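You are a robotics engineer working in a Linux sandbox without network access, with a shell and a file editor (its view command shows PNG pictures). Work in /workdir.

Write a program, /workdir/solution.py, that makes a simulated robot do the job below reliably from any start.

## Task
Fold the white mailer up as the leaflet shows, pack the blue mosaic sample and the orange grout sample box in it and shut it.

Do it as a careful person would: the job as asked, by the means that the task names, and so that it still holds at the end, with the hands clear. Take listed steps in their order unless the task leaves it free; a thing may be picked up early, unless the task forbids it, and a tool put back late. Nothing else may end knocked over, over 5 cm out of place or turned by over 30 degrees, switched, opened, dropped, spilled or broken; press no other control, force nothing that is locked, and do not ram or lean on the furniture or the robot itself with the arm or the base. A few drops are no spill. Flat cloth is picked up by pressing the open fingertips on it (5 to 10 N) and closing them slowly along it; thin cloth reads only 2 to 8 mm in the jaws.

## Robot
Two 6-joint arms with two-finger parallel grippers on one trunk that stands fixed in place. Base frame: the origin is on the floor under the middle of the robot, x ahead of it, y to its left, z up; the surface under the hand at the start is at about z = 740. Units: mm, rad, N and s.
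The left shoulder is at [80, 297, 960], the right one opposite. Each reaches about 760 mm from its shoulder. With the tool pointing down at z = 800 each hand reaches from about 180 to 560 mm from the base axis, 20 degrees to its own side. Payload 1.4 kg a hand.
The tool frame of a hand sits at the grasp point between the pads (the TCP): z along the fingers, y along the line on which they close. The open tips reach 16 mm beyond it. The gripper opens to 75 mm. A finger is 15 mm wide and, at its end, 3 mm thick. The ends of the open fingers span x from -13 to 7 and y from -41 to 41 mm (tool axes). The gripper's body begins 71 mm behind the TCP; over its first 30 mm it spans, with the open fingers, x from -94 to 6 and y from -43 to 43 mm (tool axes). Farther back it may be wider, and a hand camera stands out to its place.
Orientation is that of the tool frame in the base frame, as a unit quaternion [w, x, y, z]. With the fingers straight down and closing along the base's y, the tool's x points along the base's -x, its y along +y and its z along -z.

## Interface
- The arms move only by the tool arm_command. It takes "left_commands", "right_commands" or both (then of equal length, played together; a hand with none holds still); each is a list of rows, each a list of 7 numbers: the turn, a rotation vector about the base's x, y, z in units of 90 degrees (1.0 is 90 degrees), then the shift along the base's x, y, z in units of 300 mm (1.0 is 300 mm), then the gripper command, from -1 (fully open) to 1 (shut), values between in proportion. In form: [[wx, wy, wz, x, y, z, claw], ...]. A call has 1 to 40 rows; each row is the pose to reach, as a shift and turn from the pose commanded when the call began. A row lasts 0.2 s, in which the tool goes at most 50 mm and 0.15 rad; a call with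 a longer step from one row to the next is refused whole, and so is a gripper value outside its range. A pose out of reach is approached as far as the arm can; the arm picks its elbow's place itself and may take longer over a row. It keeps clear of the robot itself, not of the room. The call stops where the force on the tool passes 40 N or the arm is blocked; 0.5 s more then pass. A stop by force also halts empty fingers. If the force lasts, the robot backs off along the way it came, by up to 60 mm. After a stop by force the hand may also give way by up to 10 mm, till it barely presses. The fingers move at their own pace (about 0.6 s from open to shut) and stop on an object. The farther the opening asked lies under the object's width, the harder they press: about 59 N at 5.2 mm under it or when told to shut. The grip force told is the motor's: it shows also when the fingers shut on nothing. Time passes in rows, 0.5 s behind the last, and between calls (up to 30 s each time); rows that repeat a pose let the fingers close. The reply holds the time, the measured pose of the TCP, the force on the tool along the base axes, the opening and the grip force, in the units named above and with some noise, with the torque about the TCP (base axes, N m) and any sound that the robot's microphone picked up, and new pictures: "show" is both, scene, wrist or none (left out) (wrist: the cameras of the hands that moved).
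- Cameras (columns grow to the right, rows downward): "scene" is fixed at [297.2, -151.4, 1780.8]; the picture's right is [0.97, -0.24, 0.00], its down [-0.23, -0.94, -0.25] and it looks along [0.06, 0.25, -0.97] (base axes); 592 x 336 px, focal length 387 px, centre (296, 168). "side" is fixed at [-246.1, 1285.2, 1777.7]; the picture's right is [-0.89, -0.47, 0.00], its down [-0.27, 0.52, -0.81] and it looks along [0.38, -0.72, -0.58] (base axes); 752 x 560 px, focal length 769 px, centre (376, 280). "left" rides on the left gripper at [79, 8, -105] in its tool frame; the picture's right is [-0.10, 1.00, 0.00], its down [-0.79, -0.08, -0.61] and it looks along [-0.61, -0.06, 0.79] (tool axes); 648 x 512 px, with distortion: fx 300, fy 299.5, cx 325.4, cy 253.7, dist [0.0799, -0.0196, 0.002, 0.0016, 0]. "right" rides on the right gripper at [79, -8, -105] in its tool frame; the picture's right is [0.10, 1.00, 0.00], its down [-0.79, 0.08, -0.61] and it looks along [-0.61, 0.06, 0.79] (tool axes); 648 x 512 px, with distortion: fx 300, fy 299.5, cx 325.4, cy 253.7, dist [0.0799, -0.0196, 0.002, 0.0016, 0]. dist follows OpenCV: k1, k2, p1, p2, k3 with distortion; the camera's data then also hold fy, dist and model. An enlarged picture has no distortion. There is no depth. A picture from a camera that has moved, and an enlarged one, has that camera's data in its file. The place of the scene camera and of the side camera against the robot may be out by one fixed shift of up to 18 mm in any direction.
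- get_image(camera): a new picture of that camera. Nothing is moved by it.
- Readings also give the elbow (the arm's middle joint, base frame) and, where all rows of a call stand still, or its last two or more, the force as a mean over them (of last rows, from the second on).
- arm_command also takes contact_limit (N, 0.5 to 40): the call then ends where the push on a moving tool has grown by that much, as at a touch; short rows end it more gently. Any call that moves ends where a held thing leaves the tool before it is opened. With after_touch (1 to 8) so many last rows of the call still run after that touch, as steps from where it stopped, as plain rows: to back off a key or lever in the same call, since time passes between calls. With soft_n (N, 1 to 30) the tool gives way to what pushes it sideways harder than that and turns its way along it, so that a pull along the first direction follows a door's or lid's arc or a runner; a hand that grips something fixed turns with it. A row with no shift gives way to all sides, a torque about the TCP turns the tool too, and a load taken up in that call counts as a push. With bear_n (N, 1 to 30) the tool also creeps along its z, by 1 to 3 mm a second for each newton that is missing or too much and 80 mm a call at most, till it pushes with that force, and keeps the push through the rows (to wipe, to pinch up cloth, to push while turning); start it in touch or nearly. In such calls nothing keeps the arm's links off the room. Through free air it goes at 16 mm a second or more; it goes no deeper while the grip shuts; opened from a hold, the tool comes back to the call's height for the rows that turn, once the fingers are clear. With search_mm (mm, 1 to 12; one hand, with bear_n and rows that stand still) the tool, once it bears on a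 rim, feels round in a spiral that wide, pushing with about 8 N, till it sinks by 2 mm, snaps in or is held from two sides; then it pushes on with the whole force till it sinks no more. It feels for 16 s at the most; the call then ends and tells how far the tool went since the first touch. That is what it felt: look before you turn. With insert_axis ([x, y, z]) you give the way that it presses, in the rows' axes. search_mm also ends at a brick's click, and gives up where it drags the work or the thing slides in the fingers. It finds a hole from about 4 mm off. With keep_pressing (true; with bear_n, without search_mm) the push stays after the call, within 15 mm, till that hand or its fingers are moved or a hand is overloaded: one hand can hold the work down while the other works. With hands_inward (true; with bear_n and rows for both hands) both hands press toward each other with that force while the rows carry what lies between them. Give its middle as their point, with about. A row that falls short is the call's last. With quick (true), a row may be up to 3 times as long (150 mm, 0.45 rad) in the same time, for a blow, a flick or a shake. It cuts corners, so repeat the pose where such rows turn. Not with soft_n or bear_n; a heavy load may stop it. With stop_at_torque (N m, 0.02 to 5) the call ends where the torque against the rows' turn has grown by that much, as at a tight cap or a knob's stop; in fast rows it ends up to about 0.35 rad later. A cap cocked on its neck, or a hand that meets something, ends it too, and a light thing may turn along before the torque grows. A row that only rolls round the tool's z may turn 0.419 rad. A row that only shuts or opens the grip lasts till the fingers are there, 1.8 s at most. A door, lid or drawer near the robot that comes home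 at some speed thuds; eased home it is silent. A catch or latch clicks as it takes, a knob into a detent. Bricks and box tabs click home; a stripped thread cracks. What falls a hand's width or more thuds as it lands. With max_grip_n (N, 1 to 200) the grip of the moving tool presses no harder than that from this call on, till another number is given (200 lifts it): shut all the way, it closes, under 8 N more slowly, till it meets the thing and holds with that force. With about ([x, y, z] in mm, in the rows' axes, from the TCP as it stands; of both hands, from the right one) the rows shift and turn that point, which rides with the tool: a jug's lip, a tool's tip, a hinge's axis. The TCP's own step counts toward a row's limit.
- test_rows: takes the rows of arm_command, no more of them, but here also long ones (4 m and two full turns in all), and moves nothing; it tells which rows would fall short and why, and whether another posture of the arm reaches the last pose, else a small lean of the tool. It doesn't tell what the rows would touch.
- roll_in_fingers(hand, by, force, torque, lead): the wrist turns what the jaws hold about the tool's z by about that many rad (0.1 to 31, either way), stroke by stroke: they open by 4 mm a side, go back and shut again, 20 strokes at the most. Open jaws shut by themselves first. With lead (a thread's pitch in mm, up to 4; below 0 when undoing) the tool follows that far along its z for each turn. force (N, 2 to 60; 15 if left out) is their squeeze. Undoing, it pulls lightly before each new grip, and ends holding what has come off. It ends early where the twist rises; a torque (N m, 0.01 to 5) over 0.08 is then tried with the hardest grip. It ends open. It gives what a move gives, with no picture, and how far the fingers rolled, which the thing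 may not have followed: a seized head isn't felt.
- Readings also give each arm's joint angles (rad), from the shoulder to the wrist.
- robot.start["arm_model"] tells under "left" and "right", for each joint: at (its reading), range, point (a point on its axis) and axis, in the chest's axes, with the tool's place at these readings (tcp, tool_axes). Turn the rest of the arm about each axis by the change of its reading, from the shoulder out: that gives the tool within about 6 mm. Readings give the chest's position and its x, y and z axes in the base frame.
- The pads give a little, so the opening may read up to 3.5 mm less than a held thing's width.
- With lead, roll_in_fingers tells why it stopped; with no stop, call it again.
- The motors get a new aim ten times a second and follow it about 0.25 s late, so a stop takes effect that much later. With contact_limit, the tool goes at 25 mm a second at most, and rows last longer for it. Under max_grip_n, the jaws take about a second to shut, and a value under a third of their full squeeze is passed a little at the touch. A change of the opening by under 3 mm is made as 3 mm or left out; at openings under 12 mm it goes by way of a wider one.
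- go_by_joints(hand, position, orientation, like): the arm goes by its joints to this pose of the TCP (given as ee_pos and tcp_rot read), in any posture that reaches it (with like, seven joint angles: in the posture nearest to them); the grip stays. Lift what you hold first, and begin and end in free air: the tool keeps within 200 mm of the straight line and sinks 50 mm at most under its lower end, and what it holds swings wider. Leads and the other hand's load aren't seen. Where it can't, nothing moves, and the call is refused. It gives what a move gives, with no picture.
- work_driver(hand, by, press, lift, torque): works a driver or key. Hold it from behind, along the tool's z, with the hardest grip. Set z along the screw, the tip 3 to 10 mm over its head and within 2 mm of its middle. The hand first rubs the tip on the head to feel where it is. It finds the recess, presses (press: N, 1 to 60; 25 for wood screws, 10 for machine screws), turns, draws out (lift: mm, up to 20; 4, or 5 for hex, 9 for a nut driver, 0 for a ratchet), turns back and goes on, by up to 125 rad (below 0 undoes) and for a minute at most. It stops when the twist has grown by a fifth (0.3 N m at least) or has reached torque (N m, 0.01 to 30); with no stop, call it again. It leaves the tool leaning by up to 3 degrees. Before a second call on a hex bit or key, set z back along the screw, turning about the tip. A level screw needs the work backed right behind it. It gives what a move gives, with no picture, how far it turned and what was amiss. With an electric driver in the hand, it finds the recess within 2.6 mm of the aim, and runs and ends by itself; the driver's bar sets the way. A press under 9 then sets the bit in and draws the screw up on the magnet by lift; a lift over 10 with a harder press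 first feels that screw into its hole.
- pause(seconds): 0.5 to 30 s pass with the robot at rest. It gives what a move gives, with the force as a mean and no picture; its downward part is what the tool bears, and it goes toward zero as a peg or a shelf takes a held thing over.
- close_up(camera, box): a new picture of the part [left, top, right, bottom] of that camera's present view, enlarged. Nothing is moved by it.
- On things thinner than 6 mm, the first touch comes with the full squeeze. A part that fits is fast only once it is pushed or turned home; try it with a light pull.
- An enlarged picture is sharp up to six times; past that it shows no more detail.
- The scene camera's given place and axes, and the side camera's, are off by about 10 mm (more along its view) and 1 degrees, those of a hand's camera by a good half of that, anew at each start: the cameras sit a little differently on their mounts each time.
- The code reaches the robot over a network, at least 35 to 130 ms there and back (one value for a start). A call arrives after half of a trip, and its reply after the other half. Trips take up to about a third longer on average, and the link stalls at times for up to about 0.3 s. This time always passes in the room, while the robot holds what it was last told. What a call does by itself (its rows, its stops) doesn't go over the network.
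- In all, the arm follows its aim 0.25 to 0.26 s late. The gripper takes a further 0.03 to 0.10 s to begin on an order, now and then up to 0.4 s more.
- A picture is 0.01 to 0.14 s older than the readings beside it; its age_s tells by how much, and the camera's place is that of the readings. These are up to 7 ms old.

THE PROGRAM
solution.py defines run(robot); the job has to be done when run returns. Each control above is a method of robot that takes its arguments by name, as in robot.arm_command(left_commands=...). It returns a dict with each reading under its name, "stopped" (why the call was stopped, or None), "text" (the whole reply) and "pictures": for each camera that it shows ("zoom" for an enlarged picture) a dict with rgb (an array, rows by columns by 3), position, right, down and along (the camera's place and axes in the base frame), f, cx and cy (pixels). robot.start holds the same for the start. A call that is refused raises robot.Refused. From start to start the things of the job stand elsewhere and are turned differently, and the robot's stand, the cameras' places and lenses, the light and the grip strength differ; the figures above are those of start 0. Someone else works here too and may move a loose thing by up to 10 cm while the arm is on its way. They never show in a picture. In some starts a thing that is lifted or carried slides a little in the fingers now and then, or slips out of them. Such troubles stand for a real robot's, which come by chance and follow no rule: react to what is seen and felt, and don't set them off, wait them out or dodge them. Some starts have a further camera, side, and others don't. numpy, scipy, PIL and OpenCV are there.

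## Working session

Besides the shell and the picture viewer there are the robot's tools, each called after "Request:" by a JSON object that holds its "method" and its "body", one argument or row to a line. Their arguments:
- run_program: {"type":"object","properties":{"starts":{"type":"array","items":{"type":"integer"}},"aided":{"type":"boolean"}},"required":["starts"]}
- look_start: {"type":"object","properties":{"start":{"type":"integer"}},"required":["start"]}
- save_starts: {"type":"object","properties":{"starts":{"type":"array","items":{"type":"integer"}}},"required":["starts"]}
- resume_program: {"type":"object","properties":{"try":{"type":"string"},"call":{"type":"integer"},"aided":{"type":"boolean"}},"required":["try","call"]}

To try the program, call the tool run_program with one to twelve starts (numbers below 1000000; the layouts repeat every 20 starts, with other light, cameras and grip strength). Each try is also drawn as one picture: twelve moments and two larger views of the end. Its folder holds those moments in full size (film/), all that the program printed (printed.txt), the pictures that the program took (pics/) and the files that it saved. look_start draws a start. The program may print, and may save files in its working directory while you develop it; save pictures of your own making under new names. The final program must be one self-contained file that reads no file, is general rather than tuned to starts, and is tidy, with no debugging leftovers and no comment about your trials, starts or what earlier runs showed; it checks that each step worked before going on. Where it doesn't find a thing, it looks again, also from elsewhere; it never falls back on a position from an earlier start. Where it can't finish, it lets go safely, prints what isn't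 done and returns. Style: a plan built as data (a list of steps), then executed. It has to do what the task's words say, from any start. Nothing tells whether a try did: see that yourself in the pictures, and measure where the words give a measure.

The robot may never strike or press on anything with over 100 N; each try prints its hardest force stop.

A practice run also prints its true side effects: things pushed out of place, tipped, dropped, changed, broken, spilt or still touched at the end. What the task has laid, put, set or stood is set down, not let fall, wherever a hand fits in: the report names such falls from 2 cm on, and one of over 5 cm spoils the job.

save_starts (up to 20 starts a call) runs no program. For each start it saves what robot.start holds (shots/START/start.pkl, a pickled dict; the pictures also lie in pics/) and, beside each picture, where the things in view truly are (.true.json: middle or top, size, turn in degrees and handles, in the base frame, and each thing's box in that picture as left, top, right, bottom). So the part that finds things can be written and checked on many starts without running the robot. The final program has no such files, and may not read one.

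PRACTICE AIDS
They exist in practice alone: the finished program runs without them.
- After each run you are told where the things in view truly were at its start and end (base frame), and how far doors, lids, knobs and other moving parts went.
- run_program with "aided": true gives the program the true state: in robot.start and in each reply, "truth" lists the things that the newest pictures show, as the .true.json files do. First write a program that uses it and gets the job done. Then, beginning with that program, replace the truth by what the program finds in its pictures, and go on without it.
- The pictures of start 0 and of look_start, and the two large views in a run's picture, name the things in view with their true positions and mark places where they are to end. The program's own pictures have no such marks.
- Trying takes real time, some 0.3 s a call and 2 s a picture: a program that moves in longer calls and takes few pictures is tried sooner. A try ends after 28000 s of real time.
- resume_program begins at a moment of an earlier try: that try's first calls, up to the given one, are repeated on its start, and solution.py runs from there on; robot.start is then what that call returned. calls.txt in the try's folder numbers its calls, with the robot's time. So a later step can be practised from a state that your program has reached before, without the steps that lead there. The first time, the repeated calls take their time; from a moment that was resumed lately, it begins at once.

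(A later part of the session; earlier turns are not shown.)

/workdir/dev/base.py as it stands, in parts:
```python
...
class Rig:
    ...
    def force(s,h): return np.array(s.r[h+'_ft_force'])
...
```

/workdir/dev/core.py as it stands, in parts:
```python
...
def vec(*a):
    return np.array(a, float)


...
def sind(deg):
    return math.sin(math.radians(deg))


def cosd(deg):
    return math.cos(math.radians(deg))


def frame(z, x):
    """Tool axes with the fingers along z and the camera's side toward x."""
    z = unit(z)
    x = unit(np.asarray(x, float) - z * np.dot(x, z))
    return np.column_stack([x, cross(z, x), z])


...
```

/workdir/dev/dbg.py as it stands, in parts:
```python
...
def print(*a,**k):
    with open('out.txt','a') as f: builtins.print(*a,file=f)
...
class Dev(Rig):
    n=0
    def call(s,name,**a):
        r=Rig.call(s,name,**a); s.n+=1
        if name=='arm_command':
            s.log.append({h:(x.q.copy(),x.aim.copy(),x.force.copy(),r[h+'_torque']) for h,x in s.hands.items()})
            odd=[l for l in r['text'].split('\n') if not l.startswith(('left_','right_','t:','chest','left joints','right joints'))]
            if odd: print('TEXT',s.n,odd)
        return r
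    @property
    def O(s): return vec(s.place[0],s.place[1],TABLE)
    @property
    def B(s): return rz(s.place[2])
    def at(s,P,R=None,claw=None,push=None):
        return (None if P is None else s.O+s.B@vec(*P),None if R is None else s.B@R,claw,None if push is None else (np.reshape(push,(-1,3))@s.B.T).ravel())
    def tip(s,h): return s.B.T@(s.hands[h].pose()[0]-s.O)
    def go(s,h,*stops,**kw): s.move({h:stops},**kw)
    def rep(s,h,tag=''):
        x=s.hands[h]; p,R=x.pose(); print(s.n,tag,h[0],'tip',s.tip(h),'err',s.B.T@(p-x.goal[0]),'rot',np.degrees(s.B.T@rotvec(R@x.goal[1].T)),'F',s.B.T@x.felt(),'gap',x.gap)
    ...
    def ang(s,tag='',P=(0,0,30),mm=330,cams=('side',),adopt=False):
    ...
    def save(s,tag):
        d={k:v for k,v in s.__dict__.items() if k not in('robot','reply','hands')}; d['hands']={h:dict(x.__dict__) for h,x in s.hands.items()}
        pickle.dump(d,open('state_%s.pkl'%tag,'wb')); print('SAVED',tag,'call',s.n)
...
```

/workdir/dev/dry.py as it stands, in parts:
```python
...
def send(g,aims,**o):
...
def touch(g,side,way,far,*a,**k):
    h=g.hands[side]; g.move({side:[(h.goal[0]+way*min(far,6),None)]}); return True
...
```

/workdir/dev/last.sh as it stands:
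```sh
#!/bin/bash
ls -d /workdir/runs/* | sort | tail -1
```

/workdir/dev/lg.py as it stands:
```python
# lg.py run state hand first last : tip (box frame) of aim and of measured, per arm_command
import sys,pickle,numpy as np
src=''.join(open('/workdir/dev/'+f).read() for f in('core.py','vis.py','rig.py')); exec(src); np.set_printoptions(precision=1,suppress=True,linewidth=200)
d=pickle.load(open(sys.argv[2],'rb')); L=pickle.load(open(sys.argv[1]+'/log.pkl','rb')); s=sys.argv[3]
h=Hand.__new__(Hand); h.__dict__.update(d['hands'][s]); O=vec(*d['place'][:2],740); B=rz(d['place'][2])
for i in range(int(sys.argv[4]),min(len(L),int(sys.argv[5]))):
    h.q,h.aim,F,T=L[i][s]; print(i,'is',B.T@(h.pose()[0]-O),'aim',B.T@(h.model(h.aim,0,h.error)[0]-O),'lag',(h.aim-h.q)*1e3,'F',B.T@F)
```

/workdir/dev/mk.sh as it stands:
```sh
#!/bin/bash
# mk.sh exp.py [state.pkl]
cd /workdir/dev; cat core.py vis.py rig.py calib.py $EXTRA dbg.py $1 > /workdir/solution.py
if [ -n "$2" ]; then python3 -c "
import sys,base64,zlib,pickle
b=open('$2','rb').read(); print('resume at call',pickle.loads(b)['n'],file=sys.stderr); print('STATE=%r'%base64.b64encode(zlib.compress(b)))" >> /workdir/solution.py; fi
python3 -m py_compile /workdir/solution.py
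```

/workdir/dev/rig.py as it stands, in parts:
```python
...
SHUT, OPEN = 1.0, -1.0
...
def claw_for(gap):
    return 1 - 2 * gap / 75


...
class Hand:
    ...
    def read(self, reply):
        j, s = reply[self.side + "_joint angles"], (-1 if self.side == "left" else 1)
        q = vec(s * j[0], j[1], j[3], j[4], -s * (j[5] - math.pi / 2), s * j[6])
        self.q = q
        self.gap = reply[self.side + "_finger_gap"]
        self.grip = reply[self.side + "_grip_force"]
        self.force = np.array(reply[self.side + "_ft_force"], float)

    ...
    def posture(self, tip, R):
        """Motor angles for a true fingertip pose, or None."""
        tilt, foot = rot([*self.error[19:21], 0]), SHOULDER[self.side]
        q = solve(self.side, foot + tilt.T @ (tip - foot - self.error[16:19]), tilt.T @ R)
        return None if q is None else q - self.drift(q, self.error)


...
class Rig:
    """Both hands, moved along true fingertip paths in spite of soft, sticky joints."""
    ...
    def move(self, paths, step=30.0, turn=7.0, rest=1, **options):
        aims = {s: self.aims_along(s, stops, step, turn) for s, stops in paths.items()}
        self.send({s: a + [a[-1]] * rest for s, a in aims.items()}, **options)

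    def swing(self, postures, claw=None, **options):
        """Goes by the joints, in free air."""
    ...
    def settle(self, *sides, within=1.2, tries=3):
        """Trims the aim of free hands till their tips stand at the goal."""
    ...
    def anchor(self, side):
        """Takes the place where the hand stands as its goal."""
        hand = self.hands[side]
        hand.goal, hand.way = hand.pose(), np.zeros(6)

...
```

```bash
cd /workdir/dev; python3 - <<'EOF'
import pickle,numpy as np
d=pickle.load(open('../runs/013_start3/state_a.pkl','rb')); L=pickle.load(open('../runs/019_start3/log.pkl','rb'))
h=d['hands']['left']; h['q']=L[4]['left'][0]; h['aim']=L[5]['left'][1]; h['claw']=1-2*63/75; h['gap']=63.8; d['n']=41
pickle.dump(d,open('../runs/019_start3/state_x.pkl','wb'))
s=open('dbg.py').read()
s=s.replace("            s.log.append({h:(x.q.copy(),x.aim.copy(),x.force.copy(),r[h+'_torque']) for h,x in s.hands.items()})\n","")
s=s.replace("    @property\n    def O(s)","    def send(s,aims,**o):\n        try: Rig.send(s,aims,**o)\n        finally: s.log.append({'n':s.n,**{h:(x.q.copy(),x.aim.copy(),x.force.copy(),s.reply.get(h+'_torque')) for h,x in s.hands.items()}})\n    @property\n    def O(s)")
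open('dbg.py','w').write(s)
EOF
sed -i "s/print(i,'is'/print(L[i].get('n',i),'is'/" lg.py
cat > e9.py <<'EOF'
DN=vec(0,0,-1)
def exp(g):
    x=g.hands['right']; Y=-88
    RR=frame([0.38,0.62,-0.7],[-0.1,-1,0])
    g.swing({'right':x.posture(*g.at([-115,Y-70,55],RR)[:2])},SHUT)
    g.go('right',g.at([-134,Y-30,35],RR),g.at([-132,Y,12],RR)); g.settle('right'); g.go('right',g.at([-114,Y,11],RR,push=[1.5,0,0]),step=4); g.rep('right'); g.ang()
    g.go('right',g.at([-111,Y,14],RR,push=[1,0,1]),step=6); g.rep('right'); g.ang()
    g.anchor('left'); RL=frame([0,-0.3,-1],[0,1,0])
    g.go('left',g.at(None,claw=OPEN,push=[0,0,0])); g.go('left',g.at(g.tip('left')+[10,0,35]),g.at([-10,70,50],RL,SHUT),g.at([-10,40,10],RL)); g.settle('left'); g.touch('left',DN,15,4); g.go('left',g.at(None,push=[0,0,-14])); g.rep('left'); g.ang(adopt=True)
    g.save('a')
    def arc(a,r=48): return g.at([-63-r*cosd(a)-3*sind(a),Y,1.5+r*sind(a)-3*cosd(a)],RR,push=[0,0,0])
    cur=20
    for top,low in ((30,10),(45,12),(60,18),(90,35),(115,60)):
        g.go('right',*[arc(a) for a in range(cur,top+1,5)],rest=2); g.rep('right','top%d'%top); g.ang()
        cur=low
        g.go('right',*[arc(a) for a in range(top,cur-1,-5)],rest=2); g.rep('right','back%d'%cur); g.ang()
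    g.call('pause',seconds=10); g.ang();  g.call('pause',seconds=30); g.ang(); g.save('b')
EOF
./mk.sh e9.py ../runs/019_start3/state_x.pkl; python3 dry.py
```

```text
call 43 platform 12 hands 23
dry ok 0.3sresume at call 41
```

Request:
{"method": "resume_program", "body": {
  "try": "019_start3",
  "call": 41,
  "aided": true
}}

```text
start 3: the program ran to its end; ended at 184 s after 44 calls; force stops 0; side effects: sample mailer is still touched; picture: runs/028_start3/film.png
truly, at the start (base frame, mm): white mailer middle [397.0, 145.0, 741.0], turned -91.0 degrees; blue mosaic sample middle [439.0, -185.0, 760.0], turned -83.0 degrees; white mailer inside top [401.0, 145.0, 743.0], turned -91.0 degrees; orange grout sample box middle [528.0, -176.0, 761.0], turned -88.0 degrees; white mailer front wall middle [302.0, 147.0, 741.0], turned to 0.0 degrees (shut 90.0, open 0.0); white mailer left front ear middle [305.0, 275.0, 741.0], turned to -0.0 degrees (shut 90.0, open 0.0); white mailer left outer wall middle [400.0, 280.0, 741.0], turned to 0.0 degrees (shut 90.0, open 0.0); white mailer left wall top middle [400.0, 314.0, 741.0], turned to 0.0 degrees (shut 90.0, open 0.0); white mailer back wall middle [493.0, 143.0, 741.0], turned to -0.0 degrees (shut 90.0, open 0.0); white mailer left back ear middle [494.0, 271.0, 741.0], turned to 0.0 degrees (shut 90.0, open 0.0); white mailer right front ear middle [300.0, 18.0, 741.0], turned to -0.0 degrees (shut 90.0, open 0.0); white mailer left inner wall middle [401.0, 349.0, 741.0], turned to 0.0 degrees (shut 90.0, open 0.0); white mailer right outer wall middle [394.0, 10.0, 741.0], turned to 0.0 degrees (shut 90.0, open 0.0); blue work shorts middle [514.0, -368.0, 772.0], its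 own corners (two of the hem, then the upper outer ends) [[554.0, -320.0, 741.0], [444.0, -340.0, 741.0], [427.0, -317.0, 766.0], [557.0, -277.0, 745.0]], the middle of its top edge [429.0, -360.0, 785.0], 20% lying open; white mailer right wall top middle [393.0, -25.0, 741.0], turned to 0.0 degrees (shut 90.0, open 0.0); white mailer right back ear middle [489.0, 14.0, 741.0], turned to 0.0 degrees (shut 90.0, open 0.0)
truly, at the end (base frame, mm): white mailer middle [411.0, 148.0, 741.0], turned -86.0 degrees; blue mosaic sample middle [439.0, -185.0, 760.0], turned -83.0 degrees; white mailer inside top [415.0, 149.0, 743.0], turned -86.0 degrees; orange grout sample box middle [528.0, -176.0, 761.0], turned -88.0 degrees; white mailer right front ear middle [327.0, 13.0, 744.0], turned to 0.1 degrees (shut 90.0, open 0.0); white mailer front wall middle [316.0, 141.0, 744.0], turned to 5.1 degrees (shut 90.0, open 0.0); white mailer left outer wall middle [400.0, 283.0, 742.0], turned to 0.0 degrees (shut 90.0, open 0.0); white mailer left front ear middle [307.0, 269.0, 744.0], turned to 0.0 degrees (shut 90.0, open 0.0); white mailer right outer wall middle [421.0, 14.0, 742.0], turned to 0.1 degrees (shut 90.0, open 0.0); white mailer back wall middle [506.0, 156.0, 741.0], turned to -0.0 degrees (shut 90.0, open 0.0); white mailer left wall top middle [398.0, 318.0, 742.0], turned to -0.0 degrees (shut 90.0, open 0.0); white mailer right wall top middle [424.0, -21.0, 742.0], turned to 0.0 degrees (shut 90.0, open 0.0); white mailer left back ear middle [495.0, 284.0, 742.0], turned to 0.0 degrees (shut 90.0, open 0.0); white mailer right inner wall middle [427.0, -55.0, 742.0], turned to 0.0 degrees (shut 90.0, open 0.0); white mailer left inner wall middle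 [395.0, 352.0, 742.0], turned to -0.0 degrees (shut 90.0, open 0.0); white mailer right back ear middle [515.0, 28.0, 742.0], turned to 0.1 degrees (shut 90.0, open 0.0)
truly, parts that move: white mailer front wall turns from 90 (shut) to 0 (open) degrees: 0 at the start, 0 to 19 on the way, 5.1 at the end; white mailer left front ear turns from 90 (shut) to 0 (open) degrees: -0 at the start, -0 to -0 on the way, 0 at the end; white mailer left outer wall turns from 90 (shut) to 0 (open) degrees: 0 at the start, 0 to 0 on the way, 0 at the end; white mailer left wall top turns from 90 (shut) to 0 (open) degrees: 0 at the start, 0 to 0 on the way, -0 at the end; white mailer back wall turns from 90 (shut) to 0 (open) degrees: -0 at the start, -0 to -0 on the way, -0 at the end; white mailer left back ear turns from 90 (shut) to 0 (open) degrees: 0 at the start, 0 to 0 on the way, 0 at the end; white mailer right front ear turns from 90 (shut) to 0 (open) degrees: -0 at the start, -0 to 0.1 on the way, 0.1 at the end; white mailer left inner wall turns from 90 (shut) to 0 (open) degrees: 0 at the start, 0 to 0 on the way, -0 at the end
```

```bash
cd /workdir; cat $(dev/last.sh)/out.txt | cut -c1-260
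```

```text
47  r tip [-121.1  -87.1   11. ] err [-7.1  0.9 -0. ] rot [0.1 1.  1.2] F [ 6.   4.4 -8.4] gap 0.0
48  box (array([ 1., -1.,  0.]), 741.0, 0) FW=19
49  r tip [-121.1  -87.3    9.8] err [-10.1   0.7  -4.2] rot [-0.4  1.5  1.3] F [ 4.8  1.7 -3.4] gap 0.0
50  box (array([ 1., -1.,  0.]), 741.0, 0) FW=19
60  l tip [-8.3 40.7  5.1] err [-1.3  0.1 -0.7] rot [0.1 0.2 0.2] F [ -0.1   0.6 -11.2] gap 0.0
61  box (array([0., 0., 0.]), 741.0, 0) FW=8
SAVED a call 61
62 top30 r tip [-105.3  -86.6   25.3] err [0.8 1.4 2.4] rot [ 0.3 -0.2  0. ] F [-0.8 -0.9  1.3] gap 0.0
63  box (array([0., 0., 0.]), 741.0, 0) FW=6
64 back10 r tip [-108.5  -85.7   11.2] err [2.3 2.3 4.3] rot [ 1.  -0.8 -0.2] F [ 1.3  1.5 -3.5] gap 0.0
65  box (array([0., 0., 0.]), 741.0, 0) FW=4
66 top45 r tip [-97.3 -85.3  36.2] err [1.8 2.7 2.9] rot [ 0.3 -0.6 -0.2] F [-1.7 -1.7  2.5] gap 0.0
67  box (array([0., 0., 0.]), 741.0, 0) FW=5
68 back12 r tip [-109.7  -87.    12.4] err [0.5 1.  1.4] rot [ 0.4 -0.  -0.2] F [ 1.4  1.5 -2.6] gap 0.0
69  box (array([0., 0., 0.]), 741.0, 0) FW=5
70 top60 r tip [-90.2 -86.8  42.8] err [1.5 1.2 2.7] rot [ 0.1 -0.6  0.3] F [-1.6 -1.6  2.5] gap 0.0
71  box (array([0., 0., 0.]), 741.0, 0) FW=5
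72 back18 r tip [-110.7  -89.9   14.1] err [-1.5 -1.9 -1. ] rot [-0.1  0.  -0.2] F [ 1.5  1.8 -3.1] gap 0.0
73  box (array([0., 0., 0.]), 741.0, 0) FW=5
74 top90 r tip [-67.2 -87.8  48.6] err [ 0.4  0.2 -0.8] rot [ 0.1 -0.2 -0.1] F [ 0.1  0.3 -1.3] gap 0.0
75  box (array([0., 0., 0.]), 741.0, 0) FW=5
76 back35 r tip [-104.6  -89.5   25. ] err [-0.6 -1.5 -1.6] rot [-0.1  0.2 -0.3] F [ 1.2  1.5 -2.3] gap 0.0
77  box (array([0., 0., 0.]), 741.0, 0) FW=5
78 top115 r tip [-43.8 -89.6  46.7] err [ 1.6 -1.6  0.5] rot [ 0.  -0.1 -0.2] F [ 0.8  1.2 -2.3] gap 0.0
79  box (array([0., 0., 0.]), 741.0, 0) FW=5
80 back60 r tip [-89.3 -87.8  43.9] err [0.3 0.2 2.3] rot [ 0.2 -0.4 -0. ] F [ 1.   1.2 -1.9] gap 0.0
81  box (array([0., 0., 0.]), 741.0, 0) FW=5
83  box (array([0., 0., 0.]), 741.0, 0) FW=5
85  box (array([0., 0., 0.]), 741.0, 0) FW=5
SAVED b call 85
```

```bash
cd /workdir/dev
cat > e11.py <<'EOF'
DN=vec(0,0,-1)
def exp(g):
    x=g.hands['right']; Y=-60; GAP=30
    RR=frame([0.5,0.35,-0.8],[-0.1,-1,0]); y=RR[:,1]*np.sign(RR[0,1]); off=y*GAP/2
    RL=frame([0,0,-1],[-1,0,0])
    g.move({'left':[g.at([-8,40,30],push=[0,0,0]),g.at([40,45,30],RL,OPEN),g.at([40,45,10],RL)],'right':[g.at([-100,-90,60]),g.at(vec(-135,Y,30)+off,RR,claw_for(GAP)),g.at(vec(-133,Y,8)+off)]})
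    g.settle('left','right'); g.touch('left',DN,15,4); g.go('left',g.at(None,push=[0,0,-18])); g.rep('left')
    g.touch('right',DN,15,2); z=(g.tip('right')-off)[2]; print(z)
    g.go('right',g.at(vec(-124,Y,z)+off,push=[3,0,-1]),step=2); print(g.tip('right')-off); g.ang()
    g.save('a')
    def arc(a): r=max(45,62-0.35*a); return g.at(vec(-63-r*cosd(a),Y,max(z,r*sind(a)-1))+off,RR,push=[2.5*(a<40),0,0])
    cur=5
    for top,low in ((15,15),(30,10),(45,12),(60,18),(85,35)):
        g.go('right',*[arc(a) for a in range(cur,top+1,5)],rest=2); g.rep('right','top%d'%top); g.ang()
        if g.now.get('FW',99)<10: return
        cur=low
        g.go('right',*[g.at(g.B.T@(arc(a)[0]-g.O),push=[0,0,0]) for a in range(top,cur-1,-5)],rest=2); g.rep('right','back%d'%cur); g.ang()
    g.call('pause',seconds=10); g.ang();  g.call('pause',seconds=30); g.ang(); g.save('b')
EOF
./mk.sh e11.py ../runs/028_start3/state_b.pkl; python3 dry.py
```

```text
dry ok 0.2sresume at call 85
```

Request:
{"method": "resume_program", "body": {
  "try": "028_start3",
  "call": 85,
  "aided": true
}}

```text
start 3: the program ran to its end; ended at 217 s after 30 calls; force stops 0; side effects: sample mailer is still touched; picture: runs/029_start3/film.png
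truly, at the start (base frame, mm): white mailer middle [397.0, 145.0, 741.0], turned -91.0 degrees; blue mosaic sample middle [439.0, -185.0, 760.0], turned -83.0 degrees; white mailer inside top [401.0, 145.0, 743.0], turned -91.0 degrees; orange grout sample box middle [528.0, -176.0, 761.0], turned -88.0 degrees; white mailer front wall middle [302.0, 147.0, 741.0], turned to 0.0 degrees (shut 90.0, open 0.0); white mailer left front ear middle [305.0, 275.0, 741.0], turned to -0.0 degrees (shut 90.0, open 0.0); white mailer left outer wall middle [400.0, 280.0, 741.0], turned to 0.0 degrees (shut 90.0, open 0.0); white mailer left wall top middle [400.0, 314.0, 741.0], turned to 0.0 degrees (shut 90.0, open 0.0); white mailer back wall middle [493.0, 143.0, 741.0], turned to -0.0 degrees (shut 90.0, open 0.0); white mailer left back ear middle [494.0, 271.0, 741.0], turned to 0.0 degrees (shut 90.0, open 0.0); white mailer right front ear middle [300.0, 18.0, 741.0], turned to -0.0 degrees (shut 90.0, open 0.0); white mailer left inner wall middle [401.0, 349.0, 741.0], turned to 0.0 degrees (shut 90.0, open 0.0); white mailer right outer wall middle [394.0, 10.0, 741.0], turned to 0.0 degrees (shut 90.0, open 0.0); blue work shorts middle [514.0, -368.0, 772.0], its own corners (two of the hem, then the upper outer ends) [[554.0, -320.0, 741.0], [444.0, -340.0, 741.0], [427.0, -317.0, 766.0], [557.0, -277.0, 745.0]], the middle of its top edge [429.0, -360.0, 785.0], 20% lying open; white mailer right wall top middle [393.0, -25.0, 741.0], turned to 0.0 degrees (shut 90.0, open 0.0); white mailer right back ear middle [489.0, 14.0, 741.0], turned to 0.0 degrees (shut 90.0, open 0.0)
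truly, at the end (base frame, mm): white mailer middle [418.0, 146.0, 741.0], turned -82.0 degrees; blue mosaic sample middle [439.0, -185.0, 760.0], turned -83.0 degrees; white mailer inside top [422.0, 147.0, 743.0], turned -82.0 degrees; orange grout sample box middle [528.0, -176.0, 761.0], turned -88.0 degrees; white mailer back wall middle [512.0, 160.0, 741.0], turned to 0.0 degrees (shut 90.0, open 0.0); white mailer front wall middle [324.0, 132.0, 745.0], turned to 7.1 degrees (shut 90.0, open 0.0); white mailer right front ear middle [343.0, 5.0, 745.0], turned to 0.1 degrees (shut 90.0, open 0.0); white mailer left outer wall middle [398.0, 280.0, 742.0], turned to 0.0 degrees (shut 90.0, open 0.0); white mailer left back ear middle [492.0, 287.0, 742.0], turned to 0.0 degrees (shut 90.0, open 0.0); white mailer right outer wall middle [437.0, 12.0, 742.0], turned to 0.0 degrees (shut 90.0, open 0.0); white mailer left wall top middle [393.0, 314.0, 742.0], turned to -0.0 degrees (shut 90.0, open 0.0); white mailer right wall top middle [442.0, -22.0, 742.0], turned to 0.0 degrees (shut 90.0, open 0.0); white mailer lid middle [605.0, 173.0, 742.0], turned to 0.0 degrees (shut 90.0, open 0.0); white mailer left front ear middle [306.0, 260.0, 745.0], turned to -0.0 degrees (shut 90.0, open 0.0); white mailer left inner wall middle [388.0, 348.0, 742.0], turned to -0.0 degrees (shut 90.0, open 0.0); white mailer left lid wing middle [590.0, 288.0, 742.0], turned to 0.0 degrees (shut 90.0, open 0.0)
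truly, parts that move: white mailer front wall turns from 90 (shut) to 0 (open) degrees: 0 at the start, 0 to 19 on the way, 7.1 at the end; white mailer left front ear turns from 90 (shut) to 0 (open) degrees: -0 at the start, -0 to -0 on the way, -0 at the end; white mailer left outer wall turns from 90 (shut) to 0 (open) degrees: 0 at the start, 0 to 0 on the way, 0 at the end; white mailer left wall top turns from 90 (shut) to 0 (open) degrees: 0 at the start, 0 to 0 on the way, -0 at the end; white mailer back wall turns from 90 (shut) to 0 (open) degrees: -0 at the start, -0 to -0 on the way, 0 at the end; white mailer left back ear turns from 90 (shut) to 0 (open) degrees: 0 at the start, 0 to 0 on the way, 0 at the end; white mailer right front ear turns from 90 (shut) to 0 (open) degrees: -0 at the start, -0 to 0.1 on the way, 0.1 at the end; white mailer left inner wall turns from 90 (shut) to 0 (open) degrees: 0 at the start, 0 to 0 on the way, -0 at the end
```

```bash
cd /workdir; cat $(dev/last.sh)/out.txt | cut -c1-260
```

```text
95  l tip [40.  46.2  2.3] err [-0.6  1.4 -2.3] rot [0.  0.2 0.2] F [  0.2   0.4 -15.5] gap 75.0
5.140899785253558
[-124.7  -61.8    4.8]
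101  box (array([0., 1., 0.]), 741.0, 0) FW=5
SAVED a call 101
102 top15 r tip [-109.3  -61.8   16.2] err [-4.4 -0.5 -5. ] rot [-0.5  1.2  0.4] F [ 2.8 -0.2  0.9] gap 30.2
103  box (array([0., 1., 1.]), 742.0, 0) FW=11
104 back15 r tip [-110.3  -63.9   16.6] err [-5.4 -2.6 -4.6] rot [-0.4  1.   0.5] F [ 0.7 -0.7  1.7] gap 30.1
105  box (array([0., 1., 1.]), 741.0, 0) FW=11
106 top30 r tip [-105.8  -65.4   21. ] err [-11.1  -4.1 -11.3] rot [-1.4  2.4  1.1] F [ 3.2 -0.5  1.8] gap 30.2
107  box (array([1., 0., 1.]), 742.0, 0) FW=15
108 back10 r tip [-110.2  -63.9   15.9] err [-2.5 -2.6 -0.8] rot [-0.2  0.5 -0.2] F [0.5 0.3 0.2] gap 30.1
109  box (array([1., 0., 1.]), 741.0, 0) FW=8
110 top45 r tip [-104.9  -65.1   22.1] err [-22.2  -3.8 -17.1] rot [-1.7  4.8  1.9] F [ 3.1 -0.5  1.4] gap 30.2
111  box (array([ 2., -1.,  2.]), 742.0, 0) FW=14
112 back12 r tip [-109.   -64.3   17.2] err [-4.1 -3.  -4. ] rot [-0.6  0.7  0.1] F [0.5 0.2 0.2] gap 30.1
113  box (array([ 2., -1.,  2.]), 741.0, 0) FW=8
114 top60 r tip [-85.5 -67.1  32. ] err [-11.   -5.8 -12.2] rot [-1.6  3.   0.8] F [ 0.5 -0.4  3.2] gap 30.1
115  box (array([ 7., -2.,  4.]), 741.0, 0) FW=7
```

```bash
cd /workdir; ls; ls dev; wc -l dev/*.py
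```

```text
__pycache__
dev
pics
runs
shots
solution.py
start0
summ.py
an1.py
an2.py
an3.py
an4.py
an5.py
an6.py
an7.py
an8.py
base.py
cal.pkl
calib.py
core.py
dbg.py
dry.py
e1.py
e10.py
e11.py
e2.py
e3.py
e4.py
e5.py
e6.py
e7.py
e8.py
e9.py
kin.py
last.sh
lg.py
mk.sh
mont.py
rig.py
vis.py
vis0.py
   24 dev/an1.py
   25 dev/an2.py
   37 dev/an3.py
   24 dev/an4.py
   36 dev/an5.py
   13 dev/an6.py
   55 dev/an7.py
   14 dev/an8.py
  104 dev/base.py
  123 dev/calib.py
  123 dev/core.py
   84 dev/dbg.py
   29 dev/dry.py
   22 dev/e1.py
   35 dev/e10.py
   18 dev/e11.py
   23 dev/e2.py
   26 dev/e3.py
   20 dev/e4.py
   21 dev/e5.py
   19 dev/e6.py
   17 dev/e7.py
   25 dev/e8.py
   17 dev/e9.py
   24 dev/kin.py
    7 dev/lg.py
   12 dev/mont.py
  207 dev/rig.py
   28 dev/vis.py
   45 dev/vis0.py
 1257 total
```

```bash
cd /workdir/dev; cat core.py rig.py
```

```text
import math
import numpy as np
import cv2
from scipy.ndimage import map_coordinates
from scipy.optimize import least_squares
from scipy.spatial.transform import Rotation

# ---------------------------------------------------------------- geometry

def vec(*a):
    return np.array(a, float)


def unit(v):
    v = np.asarray(v, float)
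    return v / np.linalg.norm(v)


def cross(a, b):
    return vec(a[1] * b[2] - a[2] * b[1], a[2] * b[0] - a[0] * b[2], a[0] * b[1] - a[1] * b[0])


def rot(w):
    return cv2.Rodrigues(np.asarray(w, float))[0]


def rotvec(R):
    return Rotation.from_matrix(R).as_rotvec()


def rx(deg):
    return rot([math.radians(deg), 0, 0])


def ry(deg):
    return rot([0, math.radians(deg), 0])


def rz(deg):
    return rot([0, 0, math.radians(deg)])


def sind(deg):
    return math.sin(math.radians(deg))


def cosd(deg):
    return math.cos(math.radians(deg))


def frame(z, x):
    """Tool axes with the fingers along z and the camera's side toward x."""
    z = unit(z)
    x = unit(np.asarray(x, float) - z * np.dot(x, z))
    return np.column_stack([x, cross(z, x), z])


# ---------------------------------------------------------------- the arms

TIP = 16.0
SHOULDER = {"left": vec(60, 300, 960), "right": vec(60, -300, 960)}
Q_MIN = vec(-2.58, -1.535, 0.40, -1.535, -1.535, -2.059)
Q_MAX = vec(2.58, 2.059, 3.054, 1.535, 1.535, 2.059)
FLANGE = np.array([[0, 0, 1.0], [0, 1, 0], [-1, 0, 0]])
STIFFNESS = vec(80, 80, 80, 10, 10, 10)
DEAD_BAND = vec(0.0045, 0.014, 0.011, 0.009, 0.009, 0.007)
SAG = vec(0, -0.003, 0, -0.002, -0.001, 0)


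def chain(side, q):
    """Fingertip, tool axes, and each joint's point and axis."""
    R = rot([0, 0, q[0]])
    across = R[:, 1]
    shoulder = SHOULDER[side] + 20 * R[:, 0]
    elbow = shoulder + R @ rot([0, q[1], 0]) @ vec(0, 0, 264)
    wrist = elbow + R @ rot([0, q[1] + q[2] - math.pi / 2, 0]) @ vec(245, 0, 60)
    R = R @ rot([0, q[1] + q[2] + q[3] - math.pi / 2, 0])
    centre, yaw_axis = wrist + 74 * R[:, 0], R[:, 2]
    R = R @ rot([0, 0, q[4]]) @ rot([q[5], 0, 0]) @ FLANGE
    points = np.array([SHOULDER[side], shoulder, elbow, wrist, centre, centre])
    axes = np.array([vec(0, 0, 1), across, across, across, yaw_axis, R[:, 2]])
    return centre + R @ vec(44, 0, 166.3 + TIP), R, points, axes


def solve(side, tip, R):
    """Joint angles that put the fingertip there, or None."""
    w = tip - R @ vec(44, 0, 166.3 + TIP) - SHOULDER[side]
    q1 = math.atan2(w[1], w[0])
    local = rot([0, 0, -q1]) @ R
    q5 = math.asin(np.clip(local[1, 2], -1, 1))
    pitch = math.atan2(-local[2, 2], local[0, 2])
    r, h = math.hypot(w[0], w[1]) - 20 - 74 * math.cos(pitch), w[2] + 74 * math.sin(pitch)
    fore = math.hypot(245, 60)
    c = (r * r + h * h - 264 ** 2 - fore ** 2) / (2 * 264 * fore)
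    if abs(c) > 1:
        return None
    bend = math.acos(c)
    q2 = math.atan2(r, h) - math.atan2(fore * math.sin(bend), 264 + fore * math.cos(bend))
    q3 = bend + math.atan2(60, 245)
    q4 = (pitch - q2 - q3 + 1.5 * math.pi) % (2 * math.pi) - math.pi
    roll = (rot([0, pitch, 0]) @ rot([0, 0, q5])).T @ local @ FLANGE.T
    return vec(q1, q2, q3, q4, q5, math.atan2(roll[2, 1], roll[1, 1]))


def slack(q):
    """How far (rad) a posture is from the nearest joint limit."""
    return -9.0 if q is None else min((q - Q_MIN).min(), (Q_MAX - q).min())


def jacobian(side, q):
    tip, _, points, axes = chain(side, q)
    return np.vstack([np.cross(axes, tip - points).T, axes.T])


def gravity_torque(side, q):
    tip, R, P, A = chain(side, q)
    centres = np.array([(P[1] + P[2]) / 2, (P[2] + P[3]) / 2, (P[3] + P[4]) / 2, P[4], tip + R @ vec(-40, 0, -100)])
    weights = vec(1.47, 0.98, 0.47, 0.4, 0.72) * 9.81e-3
    torque = np.zeros(6)
    for j in range(1, 6):
        arm = weights[j - 1:] @ (centres[j - 1:] - P[j])
        torque[j] = arm[0] * A[j][1] - arm[1] * A[j][0]
    return torque


# ---------------------------------------------------------------- the hands

TABLE = 740.0
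SHUT, OPEN = 1.0, -1.0
ERROR_PRIOR = vec(*[0] * 12, 0.6e-3, 1e-3, 10e-3, 3e-3, 0, 0, 0, 0, -0.006)
ERROR_SIGMA = vec(0.02, 0.02, 0.02, 0.05, 0.05, 0.06, 6, 6, 6, 0.008, 0.008, 0.008,
                  0.5e-3, 1e-3, 3e-3, 3e-3, 2, 2, 1.5, 0.003, 0.003)
PLAY = vec(0.0025, 0.0006, 0, 0, 0.0012, 0.001)


def claw_for(gap):
    return 1 - 2 * gap / 75


def rows_between(side, q0, q1):
    """How many rows a straight way in the joints needs."""
    fastest = 0
    poses = [chain(side, q0 + (q1 - q0) * t)[:2] for t in np.linspace(0, 1, 9 if np.abs(q1 - q0).max() > 0.1 else 2)]
    for (p0, R0), (p1, R1) in zip(poses, poses[1:]):
        shift = np.linalg.norm(p1 - p0 - TIP * (R1 - R0)[:, 2])
        fastest = max(fastest, shift / 44, np.linalg.norm(rotvec(R1 @ R0.T)) / 0.135)
    return max(1, math.ceil(fastest * (len(poses) - 1)))


class Hand:
    """One arm: its readings, what it was last told, and how its readings err."""

    def __init__(self, side, start):
        self.side = side
        self.error = ERROR_PRIOR.copy()
        self.read(start)
        self.aim = self.q.copy()
        self.way = np.zeros(6)
        self.claw = float(np.clip(claw_for(self.gap), -1, 1))
        self.push = np.zeros(6)
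        self.goal = self.pose()
        pic, (tip, R, _, _) = start["pictures"][side], chain(side, self.q)
        self.mount = R.T @ (pic["position"] - tip), R.T @ axes_of(pic)

    def read(self, reply):
        j, s = reply[self.side + "_joint angles"], (-1 if self.side == "left" else 1)
        q = vec(s * j[0], j[1], j[3], j[4], -s * (j[5] - math.pi / 2), s * j[6])
        self.q = q
        self.gap = reply[self.side + "_finger_gap"]
        self.grip = reply[self.side + "_grip_force"]
        self.force = np.array(reply[self.side + "_ft_force"], float)

    def drift(self, q, error):
        return error[:6] + vec(0, *error[12:16], 0) * gravity_torque(self.side, q)

    def model(self, q, lean, error):
        """True fingertip pose for these motor angles."""
        tip, R, _, _ = chain(self.side, q + self.drift(q, error) - PLAY * lean)
        tilt, foot = rot([*error[19:21], 0]), SHOULDER[self.side]
        return foot + error[16:19] + tilt @ (tip - foot), tilt @ R

    def lean(self):
        return np.tanh((self.aim - self.q) / 0.003)

    def pose(self):
        return self.model(self.q, self.lean(), self.error)

    def felt(self):
        """The force with which the fingertip pushes, as the joints' lag shows it."""
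        A = jacobian(self.side, self.q)[:3].T / 1000 / (STIFFNESS * DEAD_BAND)[:, None]
        return np.linalg.solve(A.T @ A + 0.01 * np.eye(3), A.T @ ((self.aim - self.q - SAG) / DEAD_BAND))

    def lens(self, error):
        return self.mount[0] + error[6:9], rot(error[9:12]) @ self.mount[1]

    def camera(self):
        (tip, R), (p, C) = self.pose(), self.lens(self.error)
        return tip + R @ p, R @ C

    def posture(self, tip, R):
        """Motor angles for a true fingertip pose, or None."""
        tilt, foot = rot([*self.error[19:21], 0]), SHOULDER[self.side]
        q = solve(self.side, foot + tilt.T @ (tip - foot - self.error[16:19]), tilt.T @ R)
        return None if q is None else q - self.drift(q, self.error)


class Trouble(Exception):
    pass


class Rig:
    """Both hands, moved along true fingertip paths in spite of soft, sticky joints."""

    def __init__(self, robot):
        self.robot = robot
        self.reply = robot.start
        self.hands = {side: Hand(side, robot.start) for side in SHOULDER}
        self.views = {k: v for k, v in robot.start["pictures"].items() if k not in SHOULDER}

    def call(self, name, **args):
        self.reply = getattr(self.robot, name)(**args)
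        if "left_ee_pos" in self.reply:
            for hand in self.hands.values():
                hand.read(self.reply)
        return self.reply

    def send(self, aims, **options):
        """Plays lists of (joint aim, claw), one list for each moving hand."""
        count = max(len(a) for a in aims.values())
        aims = {s: a + [a[-1]] * (count - len(a)) for s, a in aims.items()}
        steps = {s: [] for s in aims}
        last = {s: self.hands[s].aim for s in aims}
        for k in range(count):
            parts = max(rows_between(s, last[s], a[k][0]) for s, a in aims.items())
            for s, a in aims.items():
                steps[s] += [(last[s] + (a[k][0] - last[s]) * (i + 1) / parts, a[k][1]) for i in range(parts)]
                last[s] = a[k][0]
        total = len(next(iter(steps.values())))
        for first in range(0, total, 40):
            args = {}
            for s, a in steps.items():
                p0, R0, _, _ = chain(s, self.hands[s].aim)
                rows = []
                for q, claw in a[first:first + 40]:
                    p, R, _, _ = chain(s, q)
                    shift = p - p0 - TIP * (R - R0)[:, 2]
                    rows.append([*map(float, rotvec(R @ R0.T) / (math.pi / 2)), *map(float, shift / 300), float(claw)])
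                args[s + "_commands"] = rows
            if first + 40 >= total:
                args.update(options)
            reply = self.call("arm_command", **args)
            halted = reply["stopped"] or "short" in reply["text"]
            for s, a in steps.items():
                hand = self.hands[s]
                hand.aim, hand.claw = a[first:first + 40][-1]
                if halted:
                    hand.aim = hand.q.copy()
                    hand.goal, hand.push = hand.pose(), np.zeros(6)
            if halted:
                raise Trouble("the arm was stopped: " + str(reply["stopped"] or reply["text"]))

    def aims_along(self, side, stops, step=30.0, turn=7.0):
        """Joint aims through stops (tip, axes, claw, push); None keeps the last value."""
        hand = self.hands[side]
        (tip0, R0), claw, push0 = hand.goal, hand.claw, np.r_[hand.push, 0, 0, 0][:6]
        q0, out = hand.q, []
        for stop in stops:
            tip, R, new_claw, push = [a if a is not None else b for a, b in zip([*stop, None, None, None], (tip0, R0, claw, push0))]
            claw, push, w = new_claw, np.r_[push, 0, 0, 0][:6], rotvec(R @ R0.T)
            n = max(1, math.ceil(np.linalg.norm(tip - tip0) / step), math.ceil(math.degrees(np.linalg.norm(w)) / turn),
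                    math.ceil(np.linalg.norm((push - push0)[:3]) / 4))
            for t in np.arange(1, n + 1) / n:
                q = hand.posture(tip0 + t * (tip - tip0), rot(t * w) @ R0)
                if slack(q) < 0:
                    raise Trouble("the %s hand cannot reach %s" % (side, np.round(tip)))
                hand.way = np.clip(hand.way + (q - q0) / 0.0015, -1, 1)
                load = jacobian(side, q).T @ (push0 + t * (push - push0)) / 1000
                out.append((np.clip(q + SAG + (DEAD_BAND + PLAY) * hand.way + load / STIFFNESS, Q_MIN, Q_MAX), claw))
                q0 = q
            tip0, R0, push0 = tip, R, push
        hand.goal, hand.push = (tip0, R0), push0
        return out

    def move(self, paths, step=30.0, turn=7.0, rest=1, **options):
        aims = {s: self.aims_along(s, stops, step, turn) for s, stops in paths.items()}
        self.send({s: a + [a[-1]] * rest for s, a in aims.items()}, **options)

    def swing(self, postures, claw=None, **options):
        """Goes by the joints, in free air."""
        aims = {}
        for s, q in postures.items():
            hand = self.hands[s]
            hand.way = np.clip((q - hand.q) / 0.0015, -1, 1)
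            aims[s] = [(q + SAG + DEAD_BAND * hand.way, hand.claw if claw is None else claw)] * 3
            hand.goal, hand.push = hand.model(q, hand.way, hand.error), np.zeros(6)
        self.send(aims, **options)

    def settle(self, *sides, within=1.2, tries=3):
        """Trims the aim of free hands till their tips stand at the goal."""
        for _ in range(tries):
            aims = {}
            for s in sides:
                hand = self.hands[s]
                if np.linalg.norm(hand.pose()[0] - hand.goal[0]) < within:
                    continue
                miss = hand.posture(*hand.goal) - hand.posture(*hand.pose())
                way = np.sign(miss) * (np.abs(miss) * np.linalg.norm(jacobian(s, hand.q)[:3], axis=0) > 0.4)
                lead = way * np.maximum(way * (hand.aim - hand.q), 0.8 * DEAD_BAND + way * SAG)
                hand.way = np.where(way == 0, hand.way, way)
                aims[s] = [(np.clip(np.where(way == 0, hand.aim, hand.q + miss + lead), Q_MIN, Q_MAX), hand.claw)] * 2
            if not aims:
                return
            self.send(aims)

    def anchor(self, side):
        """Takes the place where the hand stands as its goal."""
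        hand = self.hands[side]
        hand.goal, hand.way = hand.pose(), np.zeros(6)

    def touch(self, side, way, far, force=5.0, step=1.5):
        """Feels along way till the tip meets something; returns whether it did."""
        hand = self.hands[side]
        start, R = hand.goal
        for k in range(1, int(far / step) + 1):
            before = hand.pose()[0]
            self.move({side: [(start + way * step * k, R)]}, rest=0)
            if k > 1 and hand.felt() @ way > force and (hand.pose()[0] - before) @ way < 0.5 * step:
                self.anchor(side)
                return True
        return False
```

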